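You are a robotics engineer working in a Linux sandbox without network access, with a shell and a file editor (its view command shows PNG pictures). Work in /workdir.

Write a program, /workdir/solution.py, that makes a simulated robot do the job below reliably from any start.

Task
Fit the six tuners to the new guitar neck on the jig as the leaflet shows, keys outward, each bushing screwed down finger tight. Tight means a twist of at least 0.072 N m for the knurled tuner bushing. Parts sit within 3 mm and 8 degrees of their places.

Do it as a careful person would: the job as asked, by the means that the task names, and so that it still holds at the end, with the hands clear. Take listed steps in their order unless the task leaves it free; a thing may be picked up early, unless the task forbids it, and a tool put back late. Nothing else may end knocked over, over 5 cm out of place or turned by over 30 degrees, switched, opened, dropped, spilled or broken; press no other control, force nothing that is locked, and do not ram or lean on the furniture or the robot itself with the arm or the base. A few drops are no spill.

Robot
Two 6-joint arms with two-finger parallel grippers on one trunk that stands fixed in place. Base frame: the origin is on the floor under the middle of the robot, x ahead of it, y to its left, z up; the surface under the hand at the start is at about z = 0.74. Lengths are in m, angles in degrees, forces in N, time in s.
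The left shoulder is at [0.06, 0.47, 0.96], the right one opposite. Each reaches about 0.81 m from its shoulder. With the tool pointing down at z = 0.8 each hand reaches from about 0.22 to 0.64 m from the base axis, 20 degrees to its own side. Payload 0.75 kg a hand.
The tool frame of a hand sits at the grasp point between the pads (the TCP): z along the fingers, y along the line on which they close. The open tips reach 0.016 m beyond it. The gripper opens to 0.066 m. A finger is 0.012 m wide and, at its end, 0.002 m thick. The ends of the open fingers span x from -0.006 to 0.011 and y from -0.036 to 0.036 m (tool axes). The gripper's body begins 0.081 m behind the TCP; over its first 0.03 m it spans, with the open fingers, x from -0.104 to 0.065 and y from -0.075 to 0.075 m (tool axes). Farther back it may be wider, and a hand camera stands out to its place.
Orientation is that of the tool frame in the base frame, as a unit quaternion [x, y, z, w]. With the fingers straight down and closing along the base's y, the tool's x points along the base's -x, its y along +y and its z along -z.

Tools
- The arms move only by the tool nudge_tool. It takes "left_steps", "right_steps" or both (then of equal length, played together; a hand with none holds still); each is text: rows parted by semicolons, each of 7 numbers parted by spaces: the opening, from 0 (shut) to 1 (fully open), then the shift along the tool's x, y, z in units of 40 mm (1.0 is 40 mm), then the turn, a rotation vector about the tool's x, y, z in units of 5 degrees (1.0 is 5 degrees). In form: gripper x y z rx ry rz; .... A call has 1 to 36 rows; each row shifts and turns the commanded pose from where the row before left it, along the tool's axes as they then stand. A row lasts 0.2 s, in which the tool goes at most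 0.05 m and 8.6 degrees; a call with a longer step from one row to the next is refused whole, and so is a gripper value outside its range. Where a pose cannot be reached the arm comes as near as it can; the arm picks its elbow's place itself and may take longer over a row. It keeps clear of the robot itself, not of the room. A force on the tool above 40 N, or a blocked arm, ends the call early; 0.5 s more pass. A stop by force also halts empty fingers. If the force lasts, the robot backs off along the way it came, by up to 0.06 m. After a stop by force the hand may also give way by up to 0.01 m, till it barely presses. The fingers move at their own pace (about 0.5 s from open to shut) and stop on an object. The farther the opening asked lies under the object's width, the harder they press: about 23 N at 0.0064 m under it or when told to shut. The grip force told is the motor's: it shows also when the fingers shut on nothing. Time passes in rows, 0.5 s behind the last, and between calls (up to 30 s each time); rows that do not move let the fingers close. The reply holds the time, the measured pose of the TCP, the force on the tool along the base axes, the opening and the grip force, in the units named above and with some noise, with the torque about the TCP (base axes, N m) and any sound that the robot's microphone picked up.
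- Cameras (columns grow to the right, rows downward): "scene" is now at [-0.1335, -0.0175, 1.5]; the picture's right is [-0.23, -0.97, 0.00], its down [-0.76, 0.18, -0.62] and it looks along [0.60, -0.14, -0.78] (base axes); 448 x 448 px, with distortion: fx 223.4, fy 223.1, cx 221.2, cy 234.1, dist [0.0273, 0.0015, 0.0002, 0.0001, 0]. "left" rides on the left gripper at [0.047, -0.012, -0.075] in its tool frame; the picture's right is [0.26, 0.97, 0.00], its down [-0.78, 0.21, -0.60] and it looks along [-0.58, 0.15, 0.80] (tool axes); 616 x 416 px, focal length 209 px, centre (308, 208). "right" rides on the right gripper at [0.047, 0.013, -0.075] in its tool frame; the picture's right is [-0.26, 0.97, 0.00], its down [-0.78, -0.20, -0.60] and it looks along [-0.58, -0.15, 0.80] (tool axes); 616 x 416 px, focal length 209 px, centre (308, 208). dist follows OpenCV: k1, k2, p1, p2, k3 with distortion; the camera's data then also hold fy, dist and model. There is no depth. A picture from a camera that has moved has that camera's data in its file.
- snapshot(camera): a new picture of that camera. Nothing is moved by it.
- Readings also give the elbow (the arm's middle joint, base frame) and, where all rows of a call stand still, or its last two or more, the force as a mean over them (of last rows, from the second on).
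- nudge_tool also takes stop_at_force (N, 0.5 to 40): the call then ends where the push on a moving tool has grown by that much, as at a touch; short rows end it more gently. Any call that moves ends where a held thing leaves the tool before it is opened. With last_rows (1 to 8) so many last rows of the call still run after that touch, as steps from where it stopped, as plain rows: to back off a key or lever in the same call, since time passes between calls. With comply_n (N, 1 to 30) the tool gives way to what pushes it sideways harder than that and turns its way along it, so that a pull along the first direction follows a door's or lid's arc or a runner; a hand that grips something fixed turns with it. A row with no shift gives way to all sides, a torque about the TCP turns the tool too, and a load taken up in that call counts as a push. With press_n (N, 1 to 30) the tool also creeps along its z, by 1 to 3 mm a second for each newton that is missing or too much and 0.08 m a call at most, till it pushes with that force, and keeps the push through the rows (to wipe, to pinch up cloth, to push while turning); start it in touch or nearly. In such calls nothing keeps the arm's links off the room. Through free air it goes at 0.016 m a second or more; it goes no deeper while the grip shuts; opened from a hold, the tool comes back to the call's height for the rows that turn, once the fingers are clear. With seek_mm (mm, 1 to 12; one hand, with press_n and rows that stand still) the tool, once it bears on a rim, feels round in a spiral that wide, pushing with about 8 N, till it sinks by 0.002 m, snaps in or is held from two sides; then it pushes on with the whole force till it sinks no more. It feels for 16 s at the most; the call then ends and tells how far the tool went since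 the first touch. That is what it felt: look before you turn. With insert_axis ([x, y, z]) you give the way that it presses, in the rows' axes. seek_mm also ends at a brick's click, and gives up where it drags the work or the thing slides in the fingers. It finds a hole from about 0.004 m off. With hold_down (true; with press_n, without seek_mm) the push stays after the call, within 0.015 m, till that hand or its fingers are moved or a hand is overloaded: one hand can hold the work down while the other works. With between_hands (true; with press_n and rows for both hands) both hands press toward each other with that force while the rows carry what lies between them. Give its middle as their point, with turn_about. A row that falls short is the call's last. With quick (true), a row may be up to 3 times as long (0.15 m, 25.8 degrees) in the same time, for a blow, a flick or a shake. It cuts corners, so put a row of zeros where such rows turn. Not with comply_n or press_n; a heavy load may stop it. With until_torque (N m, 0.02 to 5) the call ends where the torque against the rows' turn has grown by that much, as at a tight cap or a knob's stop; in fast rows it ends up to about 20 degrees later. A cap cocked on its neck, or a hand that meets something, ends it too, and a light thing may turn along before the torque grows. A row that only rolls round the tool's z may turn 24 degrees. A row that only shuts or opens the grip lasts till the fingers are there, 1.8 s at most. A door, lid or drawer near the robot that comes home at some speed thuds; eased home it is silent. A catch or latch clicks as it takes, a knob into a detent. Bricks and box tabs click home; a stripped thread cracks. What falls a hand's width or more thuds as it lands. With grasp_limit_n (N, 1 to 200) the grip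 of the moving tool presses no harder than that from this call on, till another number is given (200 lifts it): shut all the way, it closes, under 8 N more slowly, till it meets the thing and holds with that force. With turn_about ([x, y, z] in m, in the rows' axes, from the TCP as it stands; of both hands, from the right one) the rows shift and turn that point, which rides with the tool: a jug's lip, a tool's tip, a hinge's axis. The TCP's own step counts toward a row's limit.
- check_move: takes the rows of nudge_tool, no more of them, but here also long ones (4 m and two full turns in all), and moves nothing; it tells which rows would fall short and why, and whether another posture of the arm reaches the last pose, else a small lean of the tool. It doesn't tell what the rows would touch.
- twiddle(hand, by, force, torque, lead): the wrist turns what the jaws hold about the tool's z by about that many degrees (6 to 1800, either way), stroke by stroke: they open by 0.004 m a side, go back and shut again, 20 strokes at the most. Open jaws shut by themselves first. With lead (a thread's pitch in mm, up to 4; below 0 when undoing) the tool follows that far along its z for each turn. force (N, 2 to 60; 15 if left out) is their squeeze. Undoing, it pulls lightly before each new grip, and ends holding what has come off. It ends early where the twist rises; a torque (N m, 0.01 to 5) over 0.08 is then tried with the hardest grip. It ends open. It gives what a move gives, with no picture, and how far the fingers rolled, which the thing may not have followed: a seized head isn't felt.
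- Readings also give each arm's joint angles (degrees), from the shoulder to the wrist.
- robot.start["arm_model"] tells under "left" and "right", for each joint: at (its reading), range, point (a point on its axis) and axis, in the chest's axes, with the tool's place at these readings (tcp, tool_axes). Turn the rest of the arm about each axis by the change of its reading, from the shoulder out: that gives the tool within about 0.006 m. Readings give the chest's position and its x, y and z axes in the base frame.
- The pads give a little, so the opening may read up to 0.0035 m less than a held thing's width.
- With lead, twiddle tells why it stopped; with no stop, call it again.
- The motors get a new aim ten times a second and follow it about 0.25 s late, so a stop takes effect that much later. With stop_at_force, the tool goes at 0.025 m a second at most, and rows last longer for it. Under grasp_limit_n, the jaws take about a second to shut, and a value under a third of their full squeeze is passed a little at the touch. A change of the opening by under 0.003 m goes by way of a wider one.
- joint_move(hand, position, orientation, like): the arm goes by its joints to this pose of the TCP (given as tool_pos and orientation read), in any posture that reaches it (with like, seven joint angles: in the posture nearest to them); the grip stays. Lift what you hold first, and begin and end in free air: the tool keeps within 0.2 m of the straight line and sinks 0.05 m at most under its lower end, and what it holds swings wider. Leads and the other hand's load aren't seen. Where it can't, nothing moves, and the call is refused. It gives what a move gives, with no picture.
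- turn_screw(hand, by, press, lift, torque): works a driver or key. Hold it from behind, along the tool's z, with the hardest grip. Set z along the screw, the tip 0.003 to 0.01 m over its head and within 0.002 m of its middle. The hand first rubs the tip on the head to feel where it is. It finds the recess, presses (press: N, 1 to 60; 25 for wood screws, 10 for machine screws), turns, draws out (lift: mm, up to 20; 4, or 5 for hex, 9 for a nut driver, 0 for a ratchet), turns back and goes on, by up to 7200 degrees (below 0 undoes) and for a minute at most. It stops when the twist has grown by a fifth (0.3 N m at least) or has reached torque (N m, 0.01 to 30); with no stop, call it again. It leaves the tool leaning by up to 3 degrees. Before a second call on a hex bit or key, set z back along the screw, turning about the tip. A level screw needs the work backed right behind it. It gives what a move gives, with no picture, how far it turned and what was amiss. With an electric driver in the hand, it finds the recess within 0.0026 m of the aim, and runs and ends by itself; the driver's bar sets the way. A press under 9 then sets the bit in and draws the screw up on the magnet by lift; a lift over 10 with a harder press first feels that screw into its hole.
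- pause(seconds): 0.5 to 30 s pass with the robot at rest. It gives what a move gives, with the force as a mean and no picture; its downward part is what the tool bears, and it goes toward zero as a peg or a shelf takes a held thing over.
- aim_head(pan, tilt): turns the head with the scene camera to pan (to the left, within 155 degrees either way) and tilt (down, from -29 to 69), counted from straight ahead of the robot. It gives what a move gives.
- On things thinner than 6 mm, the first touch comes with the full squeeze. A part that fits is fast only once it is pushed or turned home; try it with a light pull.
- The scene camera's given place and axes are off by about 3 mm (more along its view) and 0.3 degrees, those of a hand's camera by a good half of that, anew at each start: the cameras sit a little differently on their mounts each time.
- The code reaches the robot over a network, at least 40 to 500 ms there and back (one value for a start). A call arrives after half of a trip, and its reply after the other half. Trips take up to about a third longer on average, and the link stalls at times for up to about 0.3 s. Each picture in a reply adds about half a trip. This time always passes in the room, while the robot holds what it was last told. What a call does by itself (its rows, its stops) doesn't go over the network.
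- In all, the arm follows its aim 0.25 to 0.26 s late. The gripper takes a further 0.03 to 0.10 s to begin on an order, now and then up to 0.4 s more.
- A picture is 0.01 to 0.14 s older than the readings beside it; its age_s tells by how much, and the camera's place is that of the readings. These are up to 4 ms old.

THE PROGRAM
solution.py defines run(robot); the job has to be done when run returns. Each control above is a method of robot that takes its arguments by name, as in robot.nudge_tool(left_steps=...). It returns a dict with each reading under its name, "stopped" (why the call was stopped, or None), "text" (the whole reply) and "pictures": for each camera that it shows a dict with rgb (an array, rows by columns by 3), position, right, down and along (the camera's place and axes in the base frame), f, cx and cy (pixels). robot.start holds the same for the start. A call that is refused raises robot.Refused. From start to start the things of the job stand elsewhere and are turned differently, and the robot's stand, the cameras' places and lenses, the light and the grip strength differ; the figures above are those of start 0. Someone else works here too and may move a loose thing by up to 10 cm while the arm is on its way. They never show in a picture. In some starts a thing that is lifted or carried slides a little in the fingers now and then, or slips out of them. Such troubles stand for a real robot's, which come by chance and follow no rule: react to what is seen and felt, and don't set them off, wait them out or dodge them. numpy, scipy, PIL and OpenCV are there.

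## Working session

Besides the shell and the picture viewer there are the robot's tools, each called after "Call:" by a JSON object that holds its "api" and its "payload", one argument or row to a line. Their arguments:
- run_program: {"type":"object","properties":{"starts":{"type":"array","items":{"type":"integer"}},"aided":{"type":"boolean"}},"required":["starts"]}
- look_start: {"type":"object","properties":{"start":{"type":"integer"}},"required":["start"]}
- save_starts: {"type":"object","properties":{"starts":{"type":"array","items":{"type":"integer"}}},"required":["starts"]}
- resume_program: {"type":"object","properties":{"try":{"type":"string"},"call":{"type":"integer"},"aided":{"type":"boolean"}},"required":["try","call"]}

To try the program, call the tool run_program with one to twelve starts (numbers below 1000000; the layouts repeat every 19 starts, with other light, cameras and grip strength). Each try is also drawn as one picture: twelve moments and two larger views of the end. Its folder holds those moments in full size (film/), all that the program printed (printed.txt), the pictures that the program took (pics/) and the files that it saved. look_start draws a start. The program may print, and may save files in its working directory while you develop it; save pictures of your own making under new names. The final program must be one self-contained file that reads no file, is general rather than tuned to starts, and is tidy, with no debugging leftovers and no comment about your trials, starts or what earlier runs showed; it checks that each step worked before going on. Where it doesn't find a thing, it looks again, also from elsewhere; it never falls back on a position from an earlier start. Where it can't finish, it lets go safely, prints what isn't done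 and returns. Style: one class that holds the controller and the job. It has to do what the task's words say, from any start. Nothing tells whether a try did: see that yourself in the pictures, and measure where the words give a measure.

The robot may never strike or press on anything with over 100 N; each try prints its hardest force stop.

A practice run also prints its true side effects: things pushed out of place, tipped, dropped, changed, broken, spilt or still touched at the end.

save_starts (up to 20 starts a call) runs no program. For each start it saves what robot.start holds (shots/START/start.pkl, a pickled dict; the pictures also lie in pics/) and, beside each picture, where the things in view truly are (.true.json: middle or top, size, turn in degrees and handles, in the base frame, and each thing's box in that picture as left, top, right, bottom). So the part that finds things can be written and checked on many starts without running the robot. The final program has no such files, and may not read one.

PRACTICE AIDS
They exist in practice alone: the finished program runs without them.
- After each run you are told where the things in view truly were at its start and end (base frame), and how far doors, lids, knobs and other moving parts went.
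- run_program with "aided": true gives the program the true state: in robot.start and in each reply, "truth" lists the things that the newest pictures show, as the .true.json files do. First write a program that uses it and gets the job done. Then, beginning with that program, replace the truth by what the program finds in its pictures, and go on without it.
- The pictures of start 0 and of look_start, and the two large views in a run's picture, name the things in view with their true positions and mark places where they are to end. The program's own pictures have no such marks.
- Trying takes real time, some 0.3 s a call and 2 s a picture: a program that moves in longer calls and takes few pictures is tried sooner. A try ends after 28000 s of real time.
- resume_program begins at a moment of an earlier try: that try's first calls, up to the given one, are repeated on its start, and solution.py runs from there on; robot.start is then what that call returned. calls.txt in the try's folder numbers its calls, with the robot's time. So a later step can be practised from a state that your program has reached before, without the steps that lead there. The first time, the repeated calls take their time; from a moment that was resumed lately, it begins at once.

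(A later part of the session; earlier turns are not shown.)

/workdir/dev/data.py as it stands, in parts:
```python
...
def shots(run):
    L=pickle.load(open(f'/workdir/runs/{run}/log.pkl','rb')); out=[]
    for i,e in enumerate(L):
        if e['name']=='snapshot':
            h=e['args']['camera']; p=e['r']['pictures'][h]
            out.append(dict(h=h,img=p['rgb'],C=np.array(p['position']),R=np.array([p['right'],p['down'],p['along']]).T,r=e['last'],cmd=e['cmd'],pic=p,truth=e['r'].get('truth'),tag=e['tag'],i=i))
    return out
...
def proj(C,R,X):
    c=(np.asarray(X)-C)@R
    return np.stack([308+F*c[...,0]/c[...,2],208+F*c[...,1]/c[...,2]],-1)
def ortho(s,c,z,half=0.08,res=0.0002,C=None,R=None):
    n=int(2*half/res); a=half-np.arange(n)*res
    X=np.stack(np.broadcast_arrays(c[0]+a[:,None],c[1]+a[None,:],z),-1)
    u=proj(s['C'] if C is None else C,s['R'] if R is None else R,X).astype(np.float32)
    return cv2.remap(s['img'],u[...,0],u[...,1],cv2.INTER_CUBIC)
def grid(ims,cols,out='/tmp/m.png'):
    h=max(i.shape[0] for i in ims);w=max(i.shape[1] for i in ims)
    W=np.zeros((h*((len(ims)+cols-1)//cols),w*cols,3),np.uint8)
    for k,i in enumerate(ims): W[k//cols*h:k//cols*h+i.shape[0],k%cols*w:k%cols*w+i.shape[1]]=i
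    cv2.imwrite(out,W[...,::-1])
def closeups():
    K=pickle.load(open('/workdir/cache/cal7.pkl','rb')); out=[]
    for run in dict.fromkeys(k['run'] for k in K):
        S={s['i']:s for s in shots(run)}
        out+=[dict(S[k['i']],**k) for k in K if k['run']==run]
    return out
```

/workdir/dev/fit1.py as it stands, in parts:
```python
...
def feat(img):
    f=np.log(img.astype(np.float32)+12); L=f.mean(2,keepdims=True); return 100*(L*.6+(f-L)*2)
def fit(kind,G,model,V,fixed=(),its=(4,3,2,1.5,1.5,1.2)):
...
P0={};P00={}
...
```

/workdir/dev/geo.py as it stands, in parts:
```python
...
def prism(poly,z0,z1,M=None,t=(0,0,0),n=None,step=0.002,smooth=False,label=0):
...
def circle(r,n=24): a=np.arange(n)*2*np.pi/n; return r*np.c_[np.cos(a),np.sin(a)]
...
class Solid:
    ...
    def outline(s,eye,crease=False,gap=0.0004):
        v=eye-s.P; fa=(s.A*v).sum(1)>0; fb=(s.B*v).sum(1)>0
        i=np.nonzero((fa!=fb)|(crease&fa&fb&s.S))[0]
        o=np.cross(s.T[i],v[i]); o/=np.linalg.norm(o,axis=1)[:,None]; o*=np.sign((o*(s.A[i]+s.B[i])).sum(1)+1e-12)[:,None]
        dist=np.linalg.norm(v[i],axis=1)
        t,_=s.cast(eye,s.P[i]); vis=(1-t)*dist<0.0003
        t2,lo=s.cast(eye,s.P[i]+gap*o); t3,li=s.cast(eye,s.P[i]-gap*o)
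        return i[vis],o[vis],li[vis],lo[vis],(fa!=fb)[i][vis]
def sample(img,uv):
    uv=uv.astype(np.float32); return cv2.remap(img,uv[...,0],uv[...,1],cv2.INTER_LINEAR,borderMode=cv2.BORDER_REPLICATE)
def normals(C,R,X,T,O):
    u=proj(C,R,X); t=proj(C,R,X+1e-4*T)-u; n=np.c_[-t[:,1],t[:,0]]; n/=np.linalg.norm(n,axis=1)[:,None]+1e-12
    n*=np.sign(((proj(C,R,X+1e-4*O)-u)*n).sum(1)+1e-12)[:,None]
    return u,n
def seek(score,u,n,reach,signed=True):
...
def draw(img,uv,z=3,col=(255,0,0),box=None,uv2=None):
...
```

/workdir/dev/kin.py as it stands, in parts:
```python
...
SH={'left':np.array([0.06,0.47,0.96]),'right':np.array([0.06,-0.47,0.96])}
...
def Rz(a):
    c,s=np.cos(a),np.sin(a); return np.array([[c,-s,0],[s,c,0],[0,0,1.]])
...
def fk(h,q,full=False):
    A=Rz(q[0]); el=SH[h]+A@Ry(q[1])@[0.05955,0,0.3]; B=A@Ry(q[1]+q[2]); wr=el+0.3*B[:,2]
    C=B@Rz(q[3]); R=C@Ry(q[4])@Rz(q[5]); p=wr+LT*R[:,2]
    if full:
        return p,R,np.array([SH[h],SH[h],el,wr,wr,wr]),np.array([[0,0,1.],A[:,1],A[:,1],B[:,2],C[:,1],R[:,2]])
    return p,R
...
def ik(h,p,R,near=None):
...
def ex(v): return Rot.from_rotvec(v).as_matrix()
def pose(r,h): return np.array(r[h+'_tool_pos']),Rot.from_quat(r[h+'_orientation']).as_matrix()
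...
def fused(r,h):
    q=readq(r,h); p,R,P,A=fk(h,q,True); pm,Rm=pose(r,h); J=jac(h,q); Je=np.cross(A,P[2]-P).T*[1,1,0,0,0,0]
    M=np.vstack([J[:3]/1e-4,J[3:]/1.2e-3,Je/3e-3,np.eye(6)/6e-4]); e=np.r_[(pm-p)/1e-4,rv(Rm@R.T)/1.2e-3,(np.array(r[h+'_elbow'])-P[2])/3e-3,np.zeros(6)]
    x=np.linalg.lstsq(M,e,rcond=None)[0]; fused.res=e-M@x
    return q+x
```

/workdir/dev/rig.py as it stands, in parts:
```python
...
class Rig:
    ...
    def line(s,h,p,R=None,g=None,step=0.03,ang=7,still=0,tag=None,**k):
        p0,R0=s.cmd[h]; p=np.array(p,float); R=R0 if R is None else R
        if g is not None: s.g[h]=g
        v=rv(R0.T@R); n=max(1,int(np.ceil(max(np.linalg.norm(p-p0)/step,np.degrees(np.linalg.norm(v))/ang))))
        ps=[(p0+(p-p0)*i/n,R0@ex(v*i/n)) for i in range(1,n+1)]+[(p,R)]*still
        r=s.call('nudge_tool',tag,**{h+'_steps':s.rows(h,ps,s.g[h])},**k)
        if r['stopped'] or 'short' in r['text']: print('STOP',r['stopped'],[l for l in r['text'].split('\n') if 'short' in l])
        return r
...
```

View /tmp/m.png

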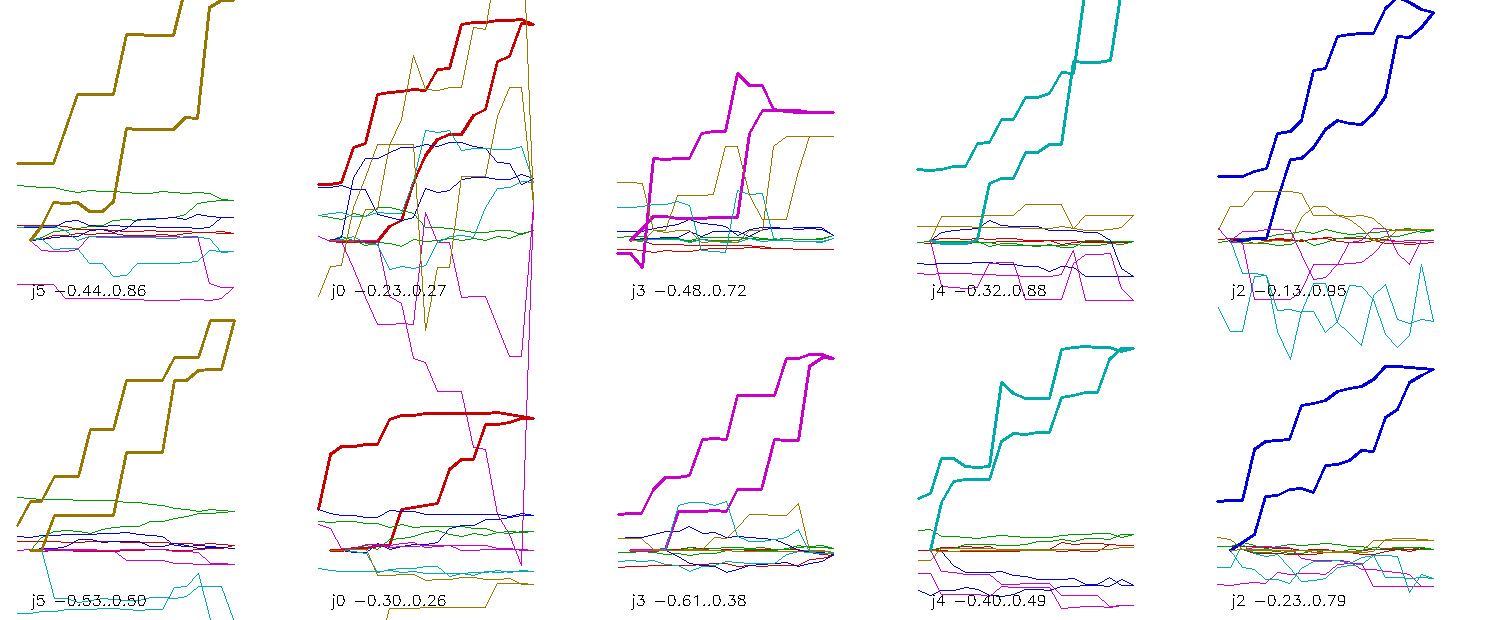

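```bash
cd /workdir/dev
cat > fr1.py <<'E'
from data import *
def grav(h,q):
    p,R,P,A=fk(h,q,True); 
    pts=[(P[1]+P[2])/2,(P[2]+P[3])/2,P[3]+.08*R[:,2]]; m=[1.2,1.2,.9]; first=[1,2,4]
    return np.array([sum(mm*np.cross(x-P[j],[0,0,-9.81])@A[j] for x,mm,f in zip(pts,m,first) if j<=f) for j in range(6)])
if __name__=='__main__':
  rows=[]
  for run in ['005_start0','005_start9','005_start16','006_start0','006_start9','006_start16','006_start6','007_start4']:
    L=pickle.load(open(f'/workdir/runs/{run}/log.pkl','rb'))
    for a,e in zip(L,L[1:]):
        if e['name']!='nudge_tool' or e['tag'] not in (None,'go'): continue
        h=list(e['args'])[0][:-6]; st=e['args'][h+'_steps'].split(';')
        if len(st)<3 or any(abs(float(x))>1e-5 for x in st[-1].split()[1:]): continue
        q=fused(e['r'],h); qc=ik(h,*e['cmd'][h],q); q0=fused(a['last'],h)
        if qc is None or abs(q-qc).max()>.1: continue
        rows.append((run+h,np.degrees(q-qc),np.degrees(q-q0),grav(h,q),len(st)-2))
  key=np.array([r[0] for r in rows]); O,D,G,N=[np.array([r[i] for r in rows]) for i in (1,2,3,4)]
  for j in range(6):
    k=abs(D[:,j])>.7; s=np.sign(D[k,j]); v=D[k,j]/N[k]
    X=np.c_[np.ones(k.sum()),G[k,j],-s,-s*abs(G[k,j])]; x=np.linalg.lstsq(X,O[k,j],rcond=None)[0]; r=O[k,j]-X@x
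    X2=np.c_[X,v]; x2=np.linalg.lstsq(X2,O[k,j],rcond=None)[0]
    print(j,k.sum(),x,'sd %.2f'%r.std(),'vel',x2[-1].round(3),(O[k,j]-X2@x2).std().round(2),'G',G[:,j].min().round(1),G[:,j].max().round(1))
    if j in(1,2): print('   ',[(np.mean(r[(key[k]==g)&(s>0)]).round(2).item(),np.mean(r[(key[k]==g)&(s<0)]).round(2).item()) for g in sorted(set(key))])
E
python3 fr1.py 2>/dev/null; python3 - <<'E'
from data import *
S=shots('007_start0'); ims=[]
for s in S:
    p,R=pose(s['r'],'left'); im=(255*(s['img']/255.)**.5).astype(np.uint8).copy(); c=proj(s['C'],s['R'],p+R@[0,0,-.09])
    for v,col in (([.05,0,0],(255,0,0)),([0,.05,0],(0,255,0)),([0,0,-.081],(0,0,255))): cv2.line(im,tuple(proj(s['C'],s['R'],p).astype(int)),tuple(proj(s['C'],s['R'],p+R@v).astype(int)),col)
    M=np.array([[1.5,0,165-1.5*c[0]],[0,1.5,185-1.5*c[1]]]); im=cv2.warpAffine(im,M,(330,370))[::-1,::-1].copy(); cv2.putText(im,str(s['tag'][1:]),(3,12),0,.45,(255,255,0)); ims.append(im)
grid(ims,4)
E
```

```text
0 35 [ 0.048  0.    -0.048  0.   ] sd 0.23 vel -0.082 0.23 G 0.0 0.0
1 126 [0.343 0.077 0.5   0.031] sd 0.24 vel 0.034 0.24 G -1.6 12.6
    [(0.61, -0.15), (0.14, nan), (0.44, 0.11), (-0.08, -0.0), (-0.08, nan), (0.16, nan), (-0.17, nan), (-0.12, nan), (0.1, nan), (0.04, nan), (-0.03, 0.01)]
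2 152 [ 3.037 -0.624  3.009 -0.637] sd 0.42 vel 0.052 0.42 G 2.9 5.0
    [(-0.34, -0.45), (-0.28, nan), (-0.22, -0.2), (0.32, nan), (0.09, 0.83), (-0.16, nan), (0.23, nan), (0.03, nan), (-0.14, nan), (-0.04, nan), (0.12, -0.02)]
3 95 [-0.03   1.858  0.118 -1.754] sd 0.25 vel -0.034 0.24 G -0.3 0.4
4 177 [-0.036  0.53   0.178  0.076] sd 0.33 vel -0.008 0.33 G -0.4 0.5
5 110 [0.066 0.    0.059 0.   ] sd 0.31 vel -0.016 0.31 G 0.0 0.0
```

View /tmp/m.png

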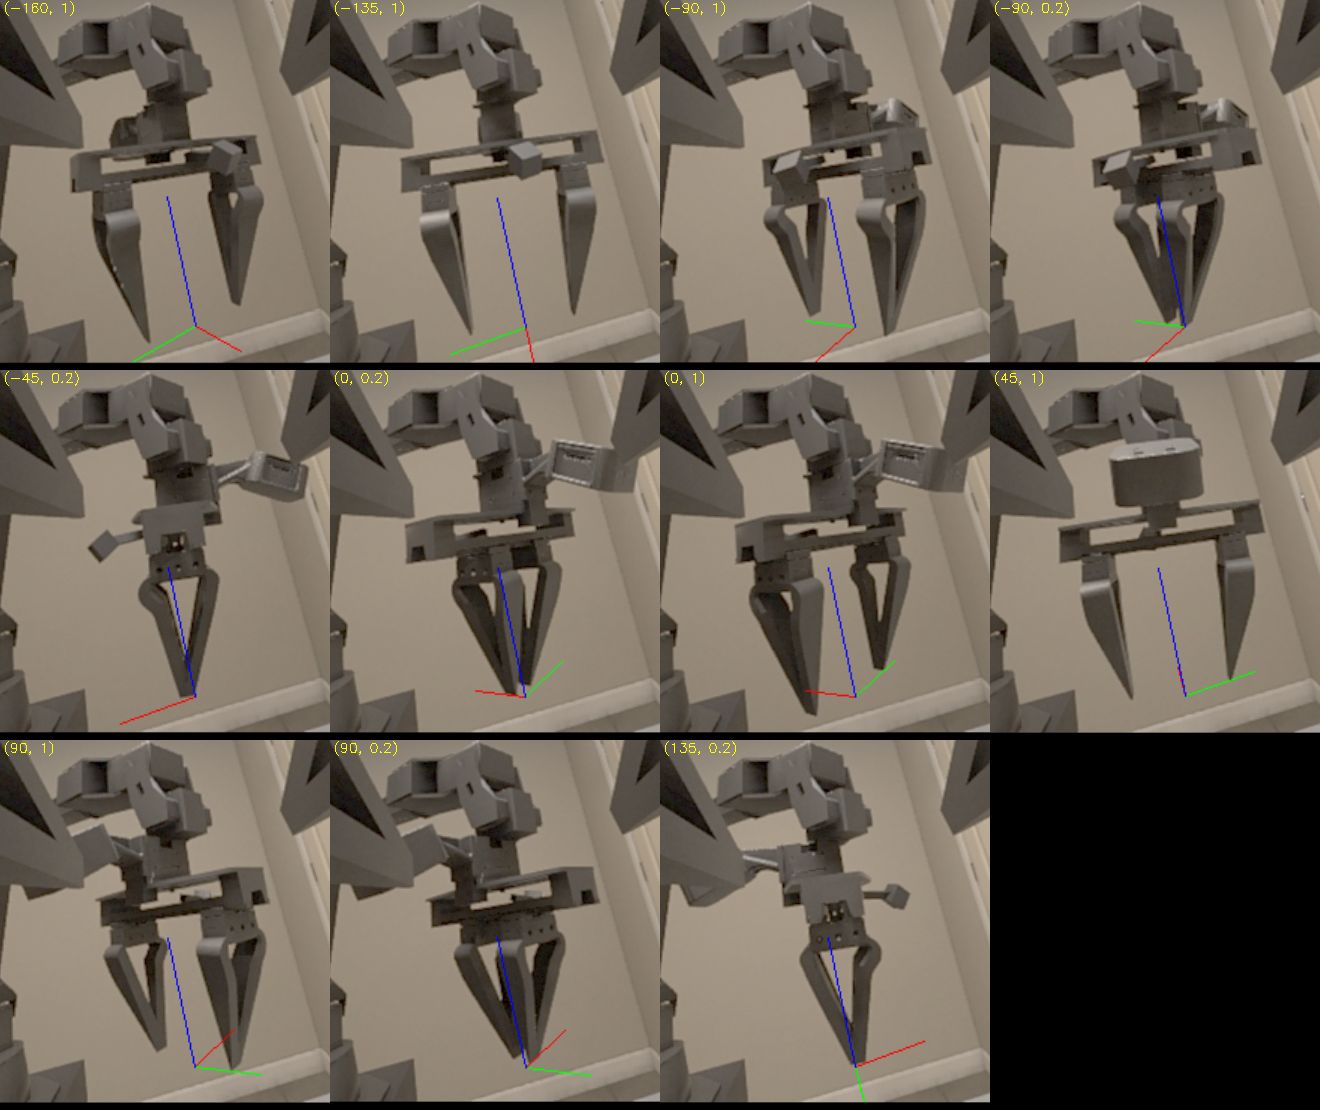

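```bash
cd /workdir/dev; python3 - <<'E'
from data import *
ims=[]
for run in ['005_start0','005_start9']:
  for h in ('left','right'):
    S=[s for s in shots(run) if isinstance(s['tag'],tuple) and s['h']==h]
    for s in (S[0],S[4],S[6]):
        p,R=pose(s['r'],h); w=s['r'][h+'_width']; C=R.T@(s['C']-p); Q=R.T@s['R']
        z=4; c=proj(C,Q,[0,w/2*(1 if h=='right' else -1)*(w>.03),.005]); x0,y0=int(c[0]-55),int(c[1]-30)
        im=cv2.resize((255*(s['img'][y0:y0+75,x0:x0+110]/255.)**.45).astype(np.uint8),None,fx=z,fy=z,interpolation=cv2.INTER_CUBIC)
        for sg in(-1,1):
            for zz,col in ((.016,(255,0,0)),(0,(0,255,0))):
                u=(proj(C,Q,[[-.006,sg*w/2,zz],[0,sg*w/2,zz],[.006,sg*w/2,zz]])-[x0,y0])*z
                for a in u: cv2.circle(im,(int(a[0]),int(a[1])),2,col,-1)
        cv2.putText(im,'%s %.1f'%(h,w*1000),(3,12),0,.45,(255,255,0)); ims.append(im)
    print(h,C,Q.T.round(4).tolist())
grid(ims,3)
E
```

```text
left [ 0.048 -0.012 -0.076] [[0.2575, 0.9663, 0.0014], [-0.7769, 0.2079, -0.5944], [-0.5745, 0.1519, 0.8041]]
right [ 0.047  0.013 -0.075] [[-0.2541, 0.9671, 0.0025], [-0.7768, -0.2025, -0.5964], [-0.5764, -0.1535, 0.8027]]
left [ 0.047 -0.013 -0.075] [[0.2585, 0.966, -0.0001], [-0.7759, 0.2076, -0.5958], [-0.5756, 0.1541, 0.8031]]
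right [ 0.047  0.012 -0.075] [[-0.2535, 0.9674, 0.0008], [-0.7773, -0.2031, -0.5956], [-0.576, -0.1517, 0.8034]]
```

View /tmp/m.png

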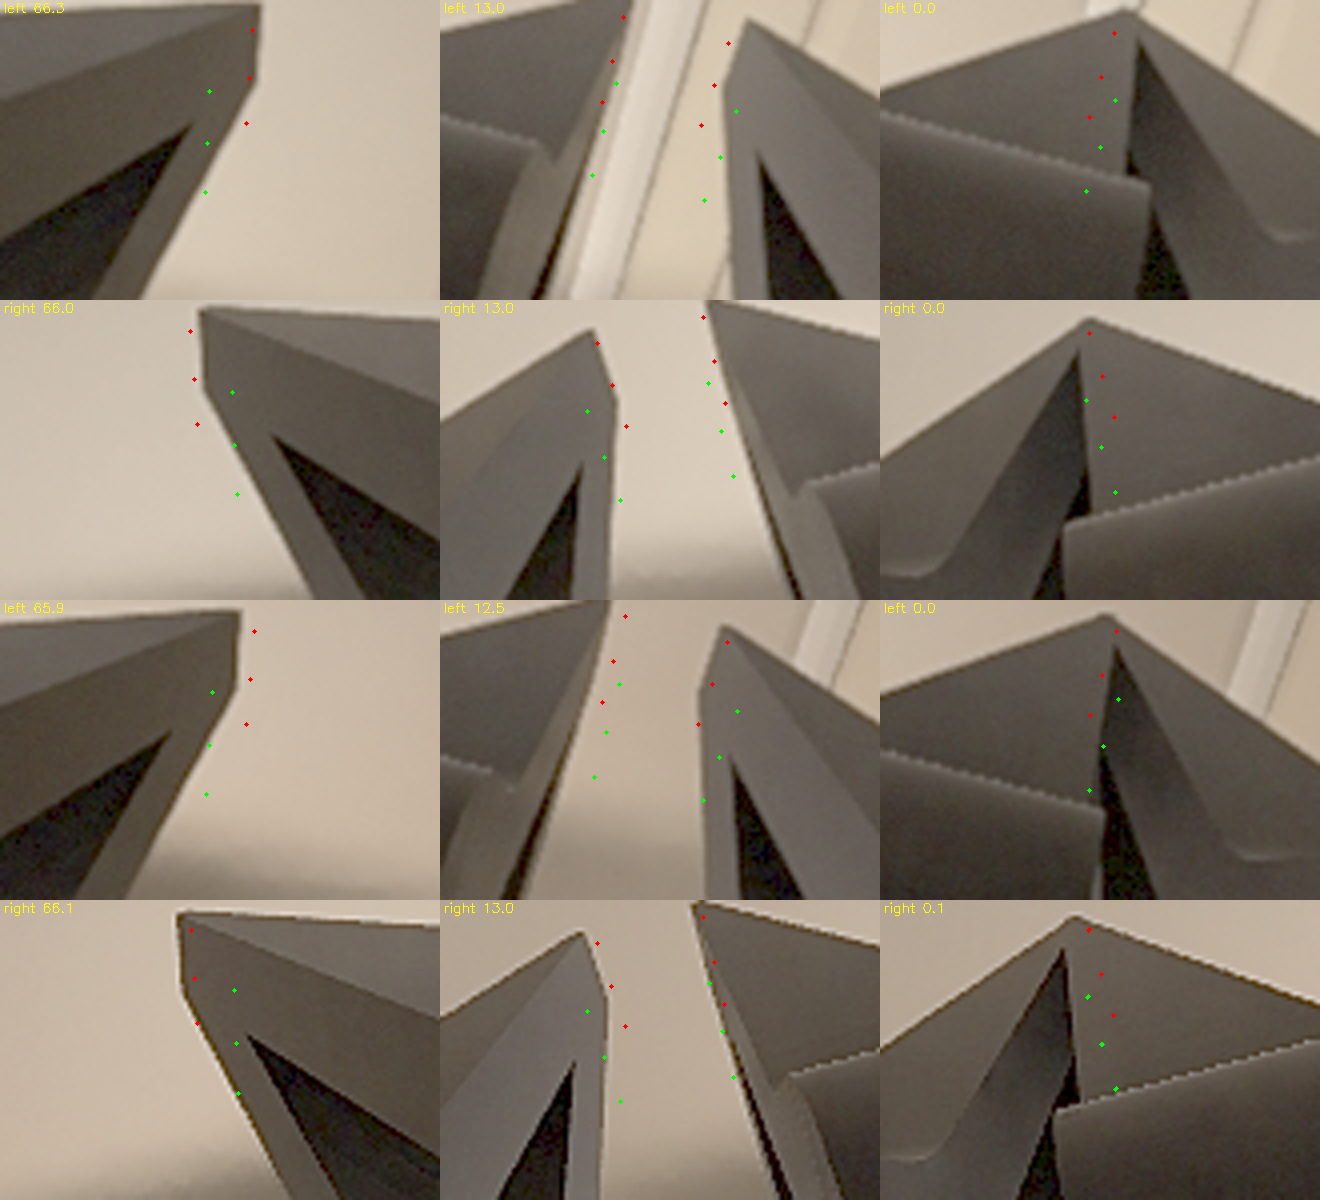

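```bash
cd /workdir/dev; cat >> geo.py <<'E'
def loft(p0,z0,p1,z1,n,label=0):
    a=np.c_[np.asarray(p0,float),np.full(len(p0),z0)]; b=np.c_[np.asarray(p1,float),np.full(len(p1),z1)]; k=len(a)
    sn=np.cross(np.roll(a,-1,0)-a,b-a); sn/=np.linalg.norm(sn,axis=1)[:,None]; up=np.array([0,0,1.]); E=[]
    for i in range(k):
        j=(i+1)%k; E+=[(b[i],b[j],sn[i],up,n[0]),(a[i],b[i],sn[i],sn[i-1],n[1])]
    P=np.vstack([s+((np.arange(m)+.5)/m)[:,None]*(e-s) for s,e,_,_,m in E]); rep=lambda f:np.vstack([np.tile(f(e),(e[4],1)) for e in E])
    return dict(P=P,T=rep(lambda e:(e[1]-e[0])/np.linalg.norm(e[1]-e[0])),A=rep(lambda e:e[2]),B=rep(lambda e:e[3]),S=np.ones(len(P),bool),N=np.vstack([sn,up,-up]),D=np.r_[(sn*a).sum(1),z1,-z0],label=label,V=np.vstack([a,b]))
E
cat > fit2.py <<'E'
from data import *; from geo import *
def fingers(G,w):
    g={k:v/1000 for k,v in G.items()}; out=[]
    for s in(-1,1):
        def rect(xa,xb,y0,t): ya,yb=sorted((s*(w/2+y0),s*(w/2+y0+t))); return [(xa,ya),(xb,ya),(xb,yb),(xa,yb)]
        out.append(loft(rect(g['xa2'],g['xb2'],g['y2'],g['t2']),-.03,rect(g['xa'],g['xb'],g['y'],g['t']),g['zt'],(4,30),1))
    return Solid(out)
V=[]
for run in ['005_start0','005_start9','005_start16']:
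    for s in shots(run):
        if isinstance(s['tag'],tuple):
            h=s['h']; p,R=pose(s['r'],h); V.append(dict(cam=(run,h),C=R.T@(s['C']-p),R=R.T@s['R'],w=s['r'][h+'_width'],img=s['img'],f=-s['img'].astype(np.float32).mean(2)))
cams=sorted({v['cam'] for v in V}); NOM={}
for h in SH:
    U=[v for v in V if v['cam'][1]==h]; NOM[h]=(np.mean([v['C'] for v in U],0),Rot.from_matrix([v['R'] for v in U]).mean().as_matrix()); print(h,NOM[h][0]*1000,NOM[h][1].T.round(4).tolist())
G=dict(xa=-.5,xb=9,y=0,t=1,zt=16,xa2=-12,xb2=20,y2=0,t2=12); keys=list(G); X={c:np.zeros(6) for c in cams}
for reach in (12,10,8,6,4,3,3,2,2,2):
    n=len(keys)+6*len(cams); rows=[];rhs=[]
    for v in V:
        x=X[v['cam']]; C,Q=NOM[v['cam'][1]]; C=C+x[:3]; Q=ex(x[3:])@Q; sol=fingers(G,v['w']); dP=[(fingers(dict(G,**{k:G[k]+.01}),v['w']).P-sol.P)/.01 for k in keys]
        i,o,li,lo,sil=sol.outline(C); k=(lo==-1)&(sol.P[i][:,2]>-.025); i,o=i[k],o[k]; P=sol.P[i]; u,nn=normals(C,Q,P,sol.T[i],o); d,st=seek(v['f'],u,nn,reach); v['u']=u
        w=(st>10)/.4/np.sqrt(1+(d/(reach/3))**2)*.3; v['e']=np.median(abs(d))
        g=np.stack([((proj(C,Q,P+e*1e-6)-u)*nn).sum(1)/1e-6 for e in np.eye(3)],1); A=np.zeros((len(i),n)); A[:,:len(keys)]=np.stack([(D[i]*g).sum(1) for D in dP],1)
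        a=len(keys)+6*cams.index(v['cam']); A[:,a:a+3]=-g; A[:,a+3:a+6]=-np.cross(P-C,g); rows.append(A*w[:,None]); rhs.append(d*w)
    sg=np.r_[[2]*len(keys),np.tile([.0015]*3+[.003]*3,len(cams))]; rows.append(np.diag(1/sg)); rhs.append(-np.r_[np.zeros(len(keys)),np.concatenate([X[c] for c in cams])]/sg)
    M=np.vstack(rows); x=np.linalg.lstsq(M,np.concatenate(rhs),rcond=None)[0]
    for k,d in zip(keys,x): G[k]+=d
    for j,c in enumerate(cams): X[c]=X[c]+x[len(keys)+6*j:][:6]
print({k:round(float(v),2) for k,v in G.items()},np.sqrt(np.diag(np.linalg.inv(M.T@M)))[:9]); print(np.round([v['e'] for v in V],2))
for c in cams: print(c,X[c][:3]*1000,np.degrees(X[c][3:]))
grid([draw((255*(V[i]['img']/255.)**.5).astype(np.uint8),V[i]['u'],1) for i in (0,3,6,7,10,11)],2)
E
python3 fit2.py
```

```text
left [ 47.627 -12.232 -75.338] [[0.257, 0.9664, 0.0007], [-0.7761, 0.2068, -0.5957], [-0.5759, 0.1525, 0.8032]]
right [ 46.686  12.633 -75.384] [[-0.2551, 0.9669, 0.0009], [-0.7764, -0.2043, -0.5962], [-0.5763, -0.1528, 0.8028]]
{'xa': -1.41, 'xb': 8.48, 'y': 0.07, 't': 1.41, 'zt': 16.25, 'xa2': -18.33, 'xb2': 17.68, 'y2': 4.77, 't2': 17.31} [0.545 0.536 0.04  0.113 0.609 0.587 0.544 0.087 0.289]
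[0.12 0.11 0.11 0.14 0.12 0.16 1.05 0.07 0.15 0.11 0.11 0.12 0.12 1.16 0.1  0.08 0.1  0.12 0.33 0.13 1.21 0.09 0.08 0.1  0.11 0.15 0.14 1.25 0.08 0.14 0.11 0.09 0.19 0.22 1.1  0.11 0.09 0.1  0.13
 0.12 0.13 1.2 ]
('005_start0', 'left') [-0.709 -0.484 -1.253] [ 0.042  0.118 -0.084]
('005_start0', 'right') [-0.094 -0.042  1.757] [-0.004  0.064  0.067]
('005_start16', 'left') [-1.805 -3.549  0.647] [ 0.014 -0.154  0.232]
('005_start16', 'right') [0.994 0.6   0.453] [-0.212 -0.073  0.165]
('005_start9', 'left') [ 0.53   0.572 -0.322] [-0.03  0.11 -0.04]
('005_start9', 'right') [ 1.093  0.547 -1.287] [-0.171 -0.001  0.164]
```

View /tmp/m.png

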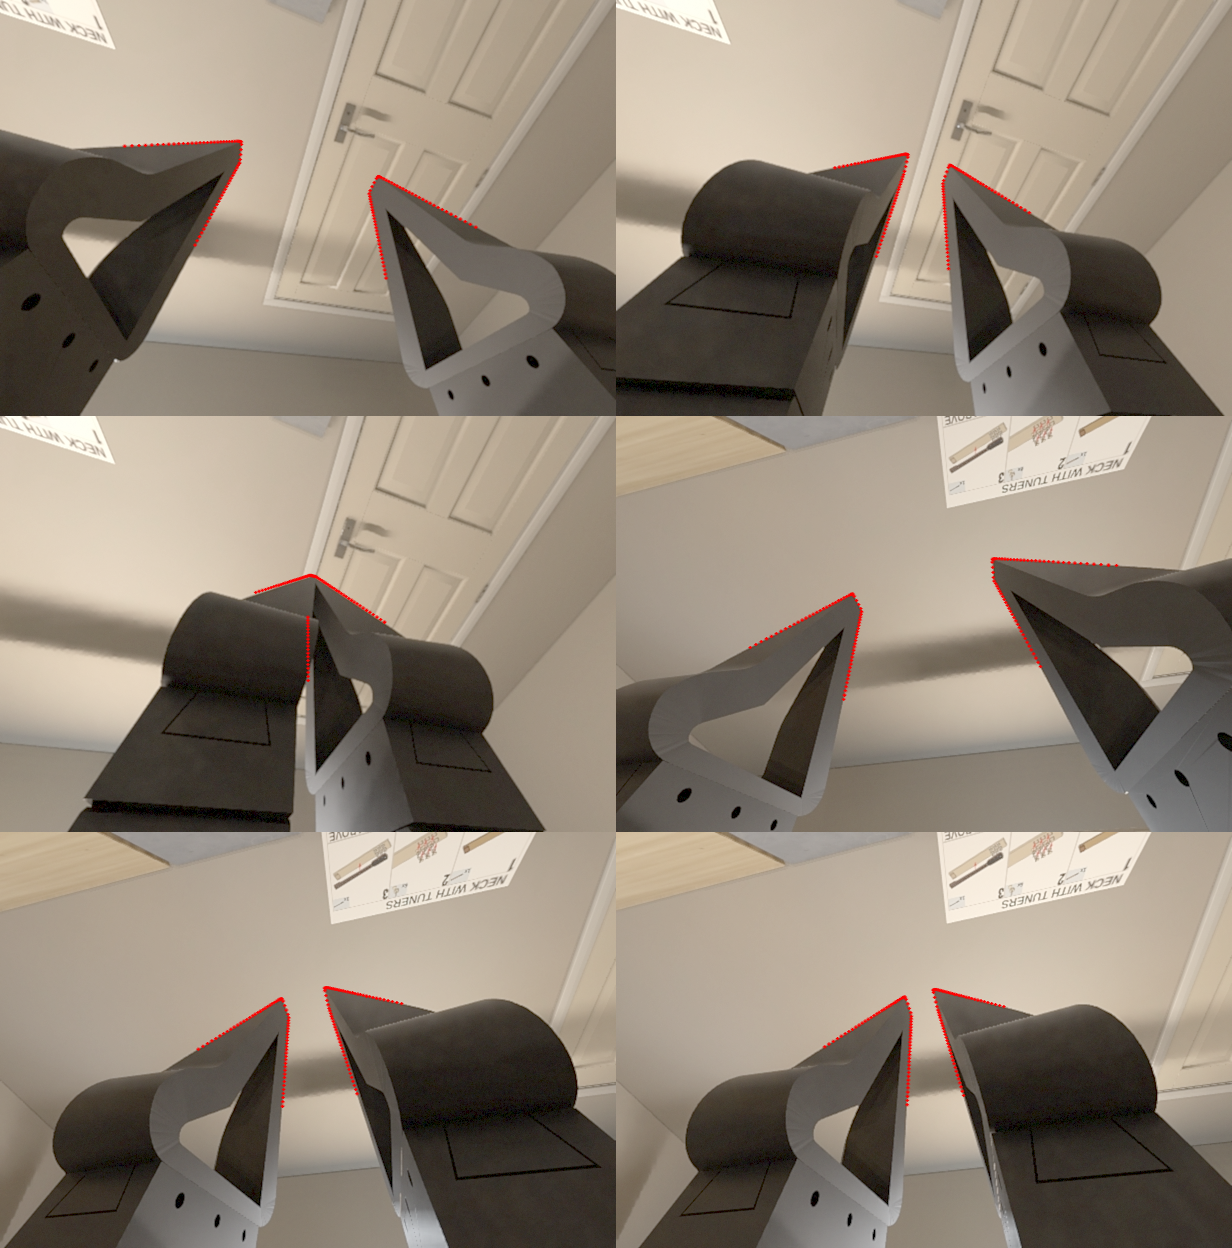

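```bash
cd /workdir/dev
cat > fit3.py <<'E'
from fit1 import *
import fit1
def neck(G):
    g={k:v/1000 for k,v in G.items()}; zt=g['zt']
    half=[(g['x4'],g['y4']),(g['x3'],g['y3']),(g['x2'],g['y2']),(g['x1'],g['y1'])]
    poly=half+[(0,g['y0'])]+[(-x,y) for x,y in half[::-1]]
    ps=[prism(poly,zt-.014,zt,n=[5,24,5,8,8,5,24,5,1,1],label=1)]
    ps+=[prism(circle(g['rh'],12),zt,zt+2e-5,t=(s*.024,-.042*k,0),n=[1,1],label=2) for s in(-1,1) for k in range(3)]
    ps+=[prism([(g['da'],0),(0,g['db']),(-g['da'],0),(0,-g['db'])],zt,zt+2e-5,t=(0,g['yd'],0),n=[6,1],label=3)]
    ps+=[box(-g['w0'],g['w0'],g['n0'],g['n1'],zt,g['zn'],n=[12,2,1],label=4)]
    ps+=[prism([(g['w1'],g['ye']),(g['w0'],g['n0']),(-g['w0'],g['n0']),(-g['w1'],g['ye'])],zt-.002,g['zf'],n=[60,1,60,10,1],label=5)]
    fy=lambda k:g['n0']-g['L']*(1-2**(-k/12))
    for k in range(1,22): ps.append(box(-.019,.019,fy(k)-g['fw'],fy(k)+g['fw'],g['zf'],g['zf']+2e-5,n=[5,1,1],label=6))
    for k in (3,5,7,9,15,17,19): ps.append(prism(circle(g['rd'],8),g['zf'],g['zf']+2e-5,t=(0,(fy(k)+fy(k-1))/2,0),n=[1,1],label=7))
    s=Solid(ps); top=np.maximum(s.A[:,2],s.B[:,2])>.9; deca=np.isin(s.label,(2,3,6,7))
    s.S=s.S&top; s.A=np.where((~top)[:,None],0,s.A); s.B=np.where((~top)[:,None],0,s.B)
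    return s
if __name__=='__main__':
    V=[]
    for s in closeups():
        if s['tag'] not in('head','neck','heel') or '16' in s['run']: continue
        t=[x for x in s['truth'] if 'guitar' in x['name']][0]; ob=s['run']; R=Rz(np.radians(t['yaw']+90)); p=np.r_[t['centre'][:2],.767]+R@[0,.2705,0]
        P0[ob]=P00[ob]=(p,R); good=s['fr']>.8 and s['n']>250; C,Q=(s['Ct'],s['Rt']) if good else (s['Cm'],s['Rm'])
        f=feat(s['img']); f[cv2.dilate(s['fm'] if 'fm' in s else np.zeros((416,616),np.uint8),np.ones((3,3)))>0]=0
        f[200:]=0
        V.append(dict(obj=ob,C=C,C0=C,R=Q,f=f,img=s['img'],sg=.0004 if good else .0015))
    G=dict(zt=18.5,y0=47,x1=30,y1=42,x2=40.5,y2=34,x3=37,y3=-104,x4=22,y4=-127,rh=5,da=6,db=10,yd=27,w0=21.5,n0=-132,n1=-127,zn=28,zf=26,w1=27,ye=-588,L=628,fw=1,rd=3)
    fit('neck',G,neck,V,its=(6,4,3,3,2.9,2.5,2,2,1.5,1.5,1.5))
    grid([draw((255*(v['img']/255.)**.5).astype(np.uint8),v['u'],1,box=(0,0,616,260)) for v in [V[i] for i in (1,2,4,7,9,10,12,15,20,23)]],2)
E
python3 fit3.py 2>/dev/null
```

```text
{'zt': 18.82, 'y0': 47.62, 'x1': 29.97, 'y1': 41.66, 'x2': 41.03, 'y2': 33.4, 'x3': 36.93, 'y3': -103.81, 'x4': 21.42, 'y4': -126.84, 'rh': 5.09, 'da': 5.55, 'db': 10.02, 'yd': 27.07, 'w0': 21.42, 'n0': -131.92, 'n1': -126.82, 'zn': 26.29, 'zf': 25.05, 'w1': 27.71, 'ye': -588.18, 'L': 630.03, 'fw': 0.89, 'rd': 3.35}
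[0.26 0.23 1.3  0.18 0.13 0.21 0.21 1.5  1.5  1.5  0.46 0.4  1.5  0.19 0.6  1.5  0.14 0.24 0.22 0.17 1.5  1.5  1.5  0.74 1.5  0.19]
005_start0 [-1.397 -1.499  0.144] [ 0.193 -0.058  0.204]
005_start9 [-2.235 -1.357 -0.179] [ 0.142 -0.391  0.271]
cam shift [0.1 1.  1.9 0.6 1.1 0.2 1.5 2.2 1.9 0.5 1.5 1.6 3.  0.3 0.6 0.7 0.8 0.7 0.4 1.4 2.2 2.2 1.7 2.7 1.3 1.3]
```

View /tmp/m.png

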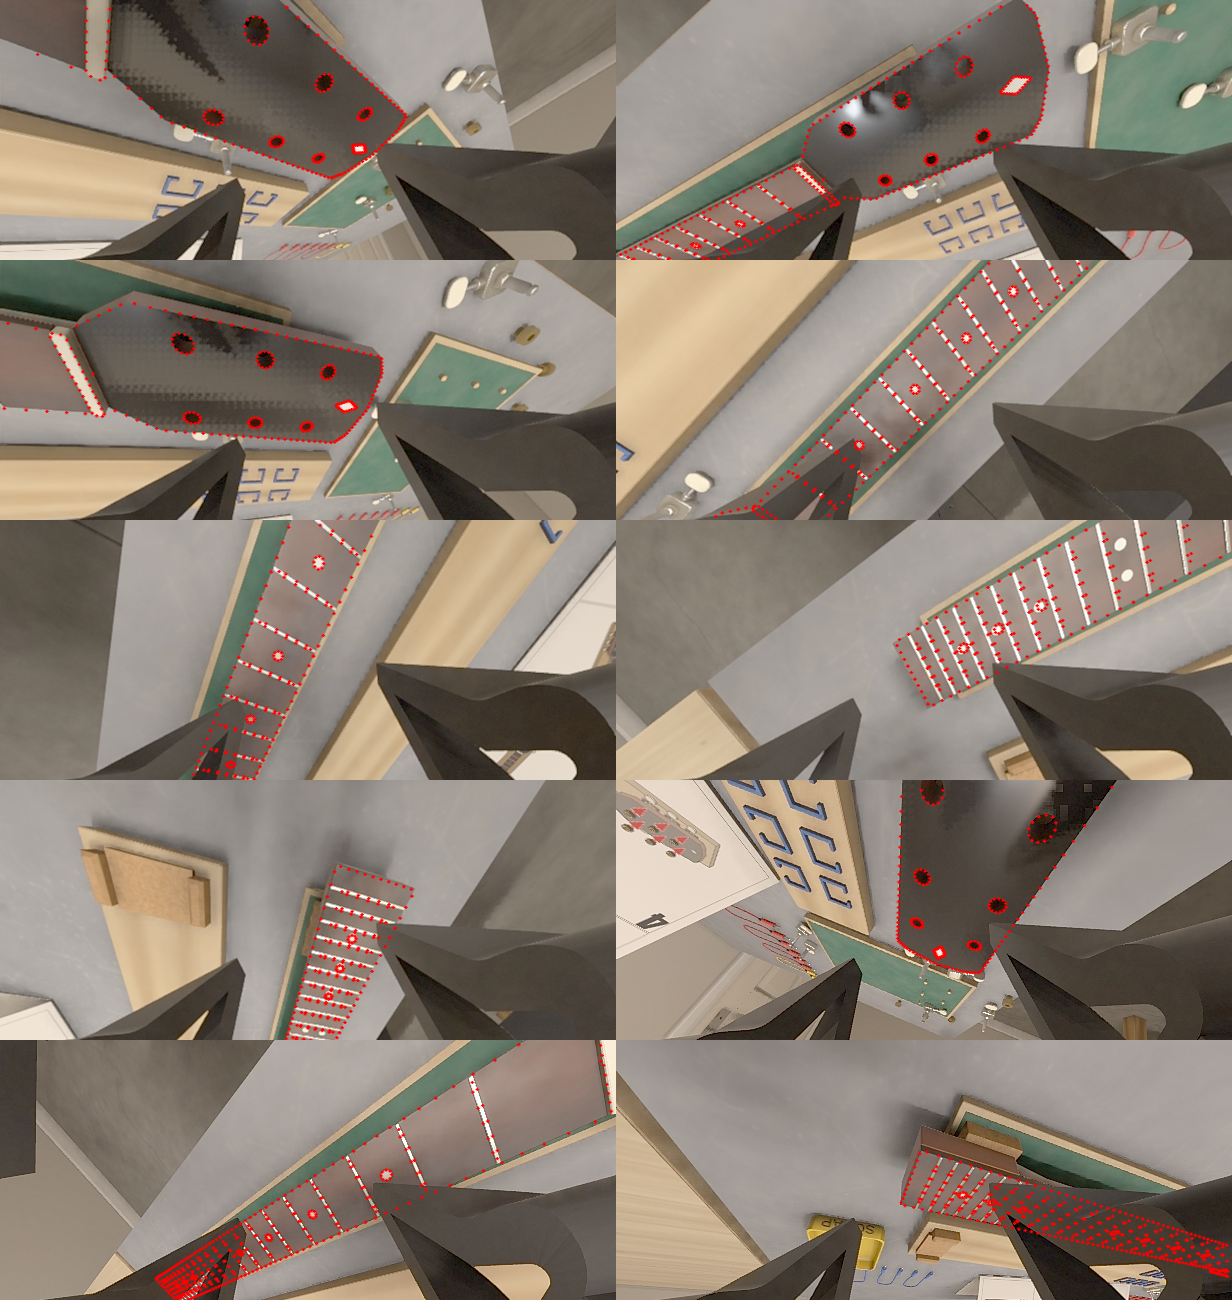

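```bash
cd /workdir/dev
python3 - <<'E'
from data import *; import json
from geo import sample
def sproj(p,X):
    c=(X-p['position'])@np.array([p['right'],p['down'],p['along']]).T; a=c[:,:2]/c[:,2:]; r=(a**2).sum(1)[:,None]; d=p['dist']
    return a*(1+d[0]*r+d[1]*r*r)*[p['f'],p['fy']]+[p['cx'],p['cy']]-.5
rng=np.random.default_rng(0)
def pts(c,hx,hy,z,yaw=0): return np.c_[rng.uniform(-hx,hx,200),rng.uniform(-hy,hy,200),np.zeros(200)]@Rz(yaw).T+[c[0],c[1],z]
out={}
for k in range(19):
    st=pickle.load(open(f'../shots/{k}/start.pkl','rb')); p=st['pictures']['scene']; T={t['name']:t for f in ('scene','left','right') for t in json.load(open(f'../shots/{k}/pics/000_{f}.true.json'))}
    B=np.array(T['tuner board']['centre']); N=T['new guitar neck']; a=np.radians(N['yaw']+90); J=B+[.07,-.44,0]
    col=lambda X:np.median(sample(p['rgb'].astype(np.float32),sproj(p,X)[None])[0],0)
    t=col(pts(B+[0,.2,0],.1,.05,.74))
    f=lambda X:(lambda c:np.log([c[0]/c[1],c[2]/c[1],c[1]]))(col(X)/t)
    for n,X in dict(felt=pts(B,.1,.06,.752),jig=pts(J+[0,-.1,0],.03,.15,.76),head=pts(np.array(N['centre'])+Rz(a)@[0,.23,0],.025,.05,.786,a),fret=pts(np.array(N['centre']),.012,.1,.792,a),table=pts(J+[.15,-.2,0],.03,.05,.74)).items(): out.setdefault(n,[]).append(f(X))
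    out.setdefault('ref',[]).append(t)
for n,v in out.items(): print(n,np.percentile(v,[0,20,50,80,100],axis=0).T.round(2).tolist())
print({t['name']:(t['size'],t['centre']) for t in T.values() if 'tuner b' not in t['name']})
ims=[]
A=closeups()
for s in [s for s in A if s['tag']=='cal' and s['h']=='left' and s['run']=='006_start9'][3:4]:
    ims.append(ortho(s,s['OB'],.752,.15,.0005,s['Ct'],s['Rt']))
s=[s for s in A if s['tag']=='heel' and s['run']=='005_start0'][0]; ims.append(ortho(s,s['OJ']+[0,-.27,0],.777,.06,.0002,s['Cm'],s['Rm']))
for k in (0,9):
    p=pickle.load(open(f'../shots/{k}/start.pkl','rb'))['pictures']['scene']; X=np.stack(np.broadcast_arrays(1.1-np.arange(300)[:,None]*.003,.8-np.arange(600)[None]*.003,.74),-1); ims.append(sample(p['rgb'],sproj(p,X.reshape(-1,3)).reshape(300,600,2)))
grid([(255*(i/255.)**.7).astype(np.uint8) for i in ims],2); im=cv2.imread('/tmp/m.png'); cv2.imwrite('/tmp/m.png',im[:900])
E
```

```text
Traceback (most recent call last):
  File "<stdin>", line 10, in <module>
TypeError: string indices must be integers, not 'str'
```

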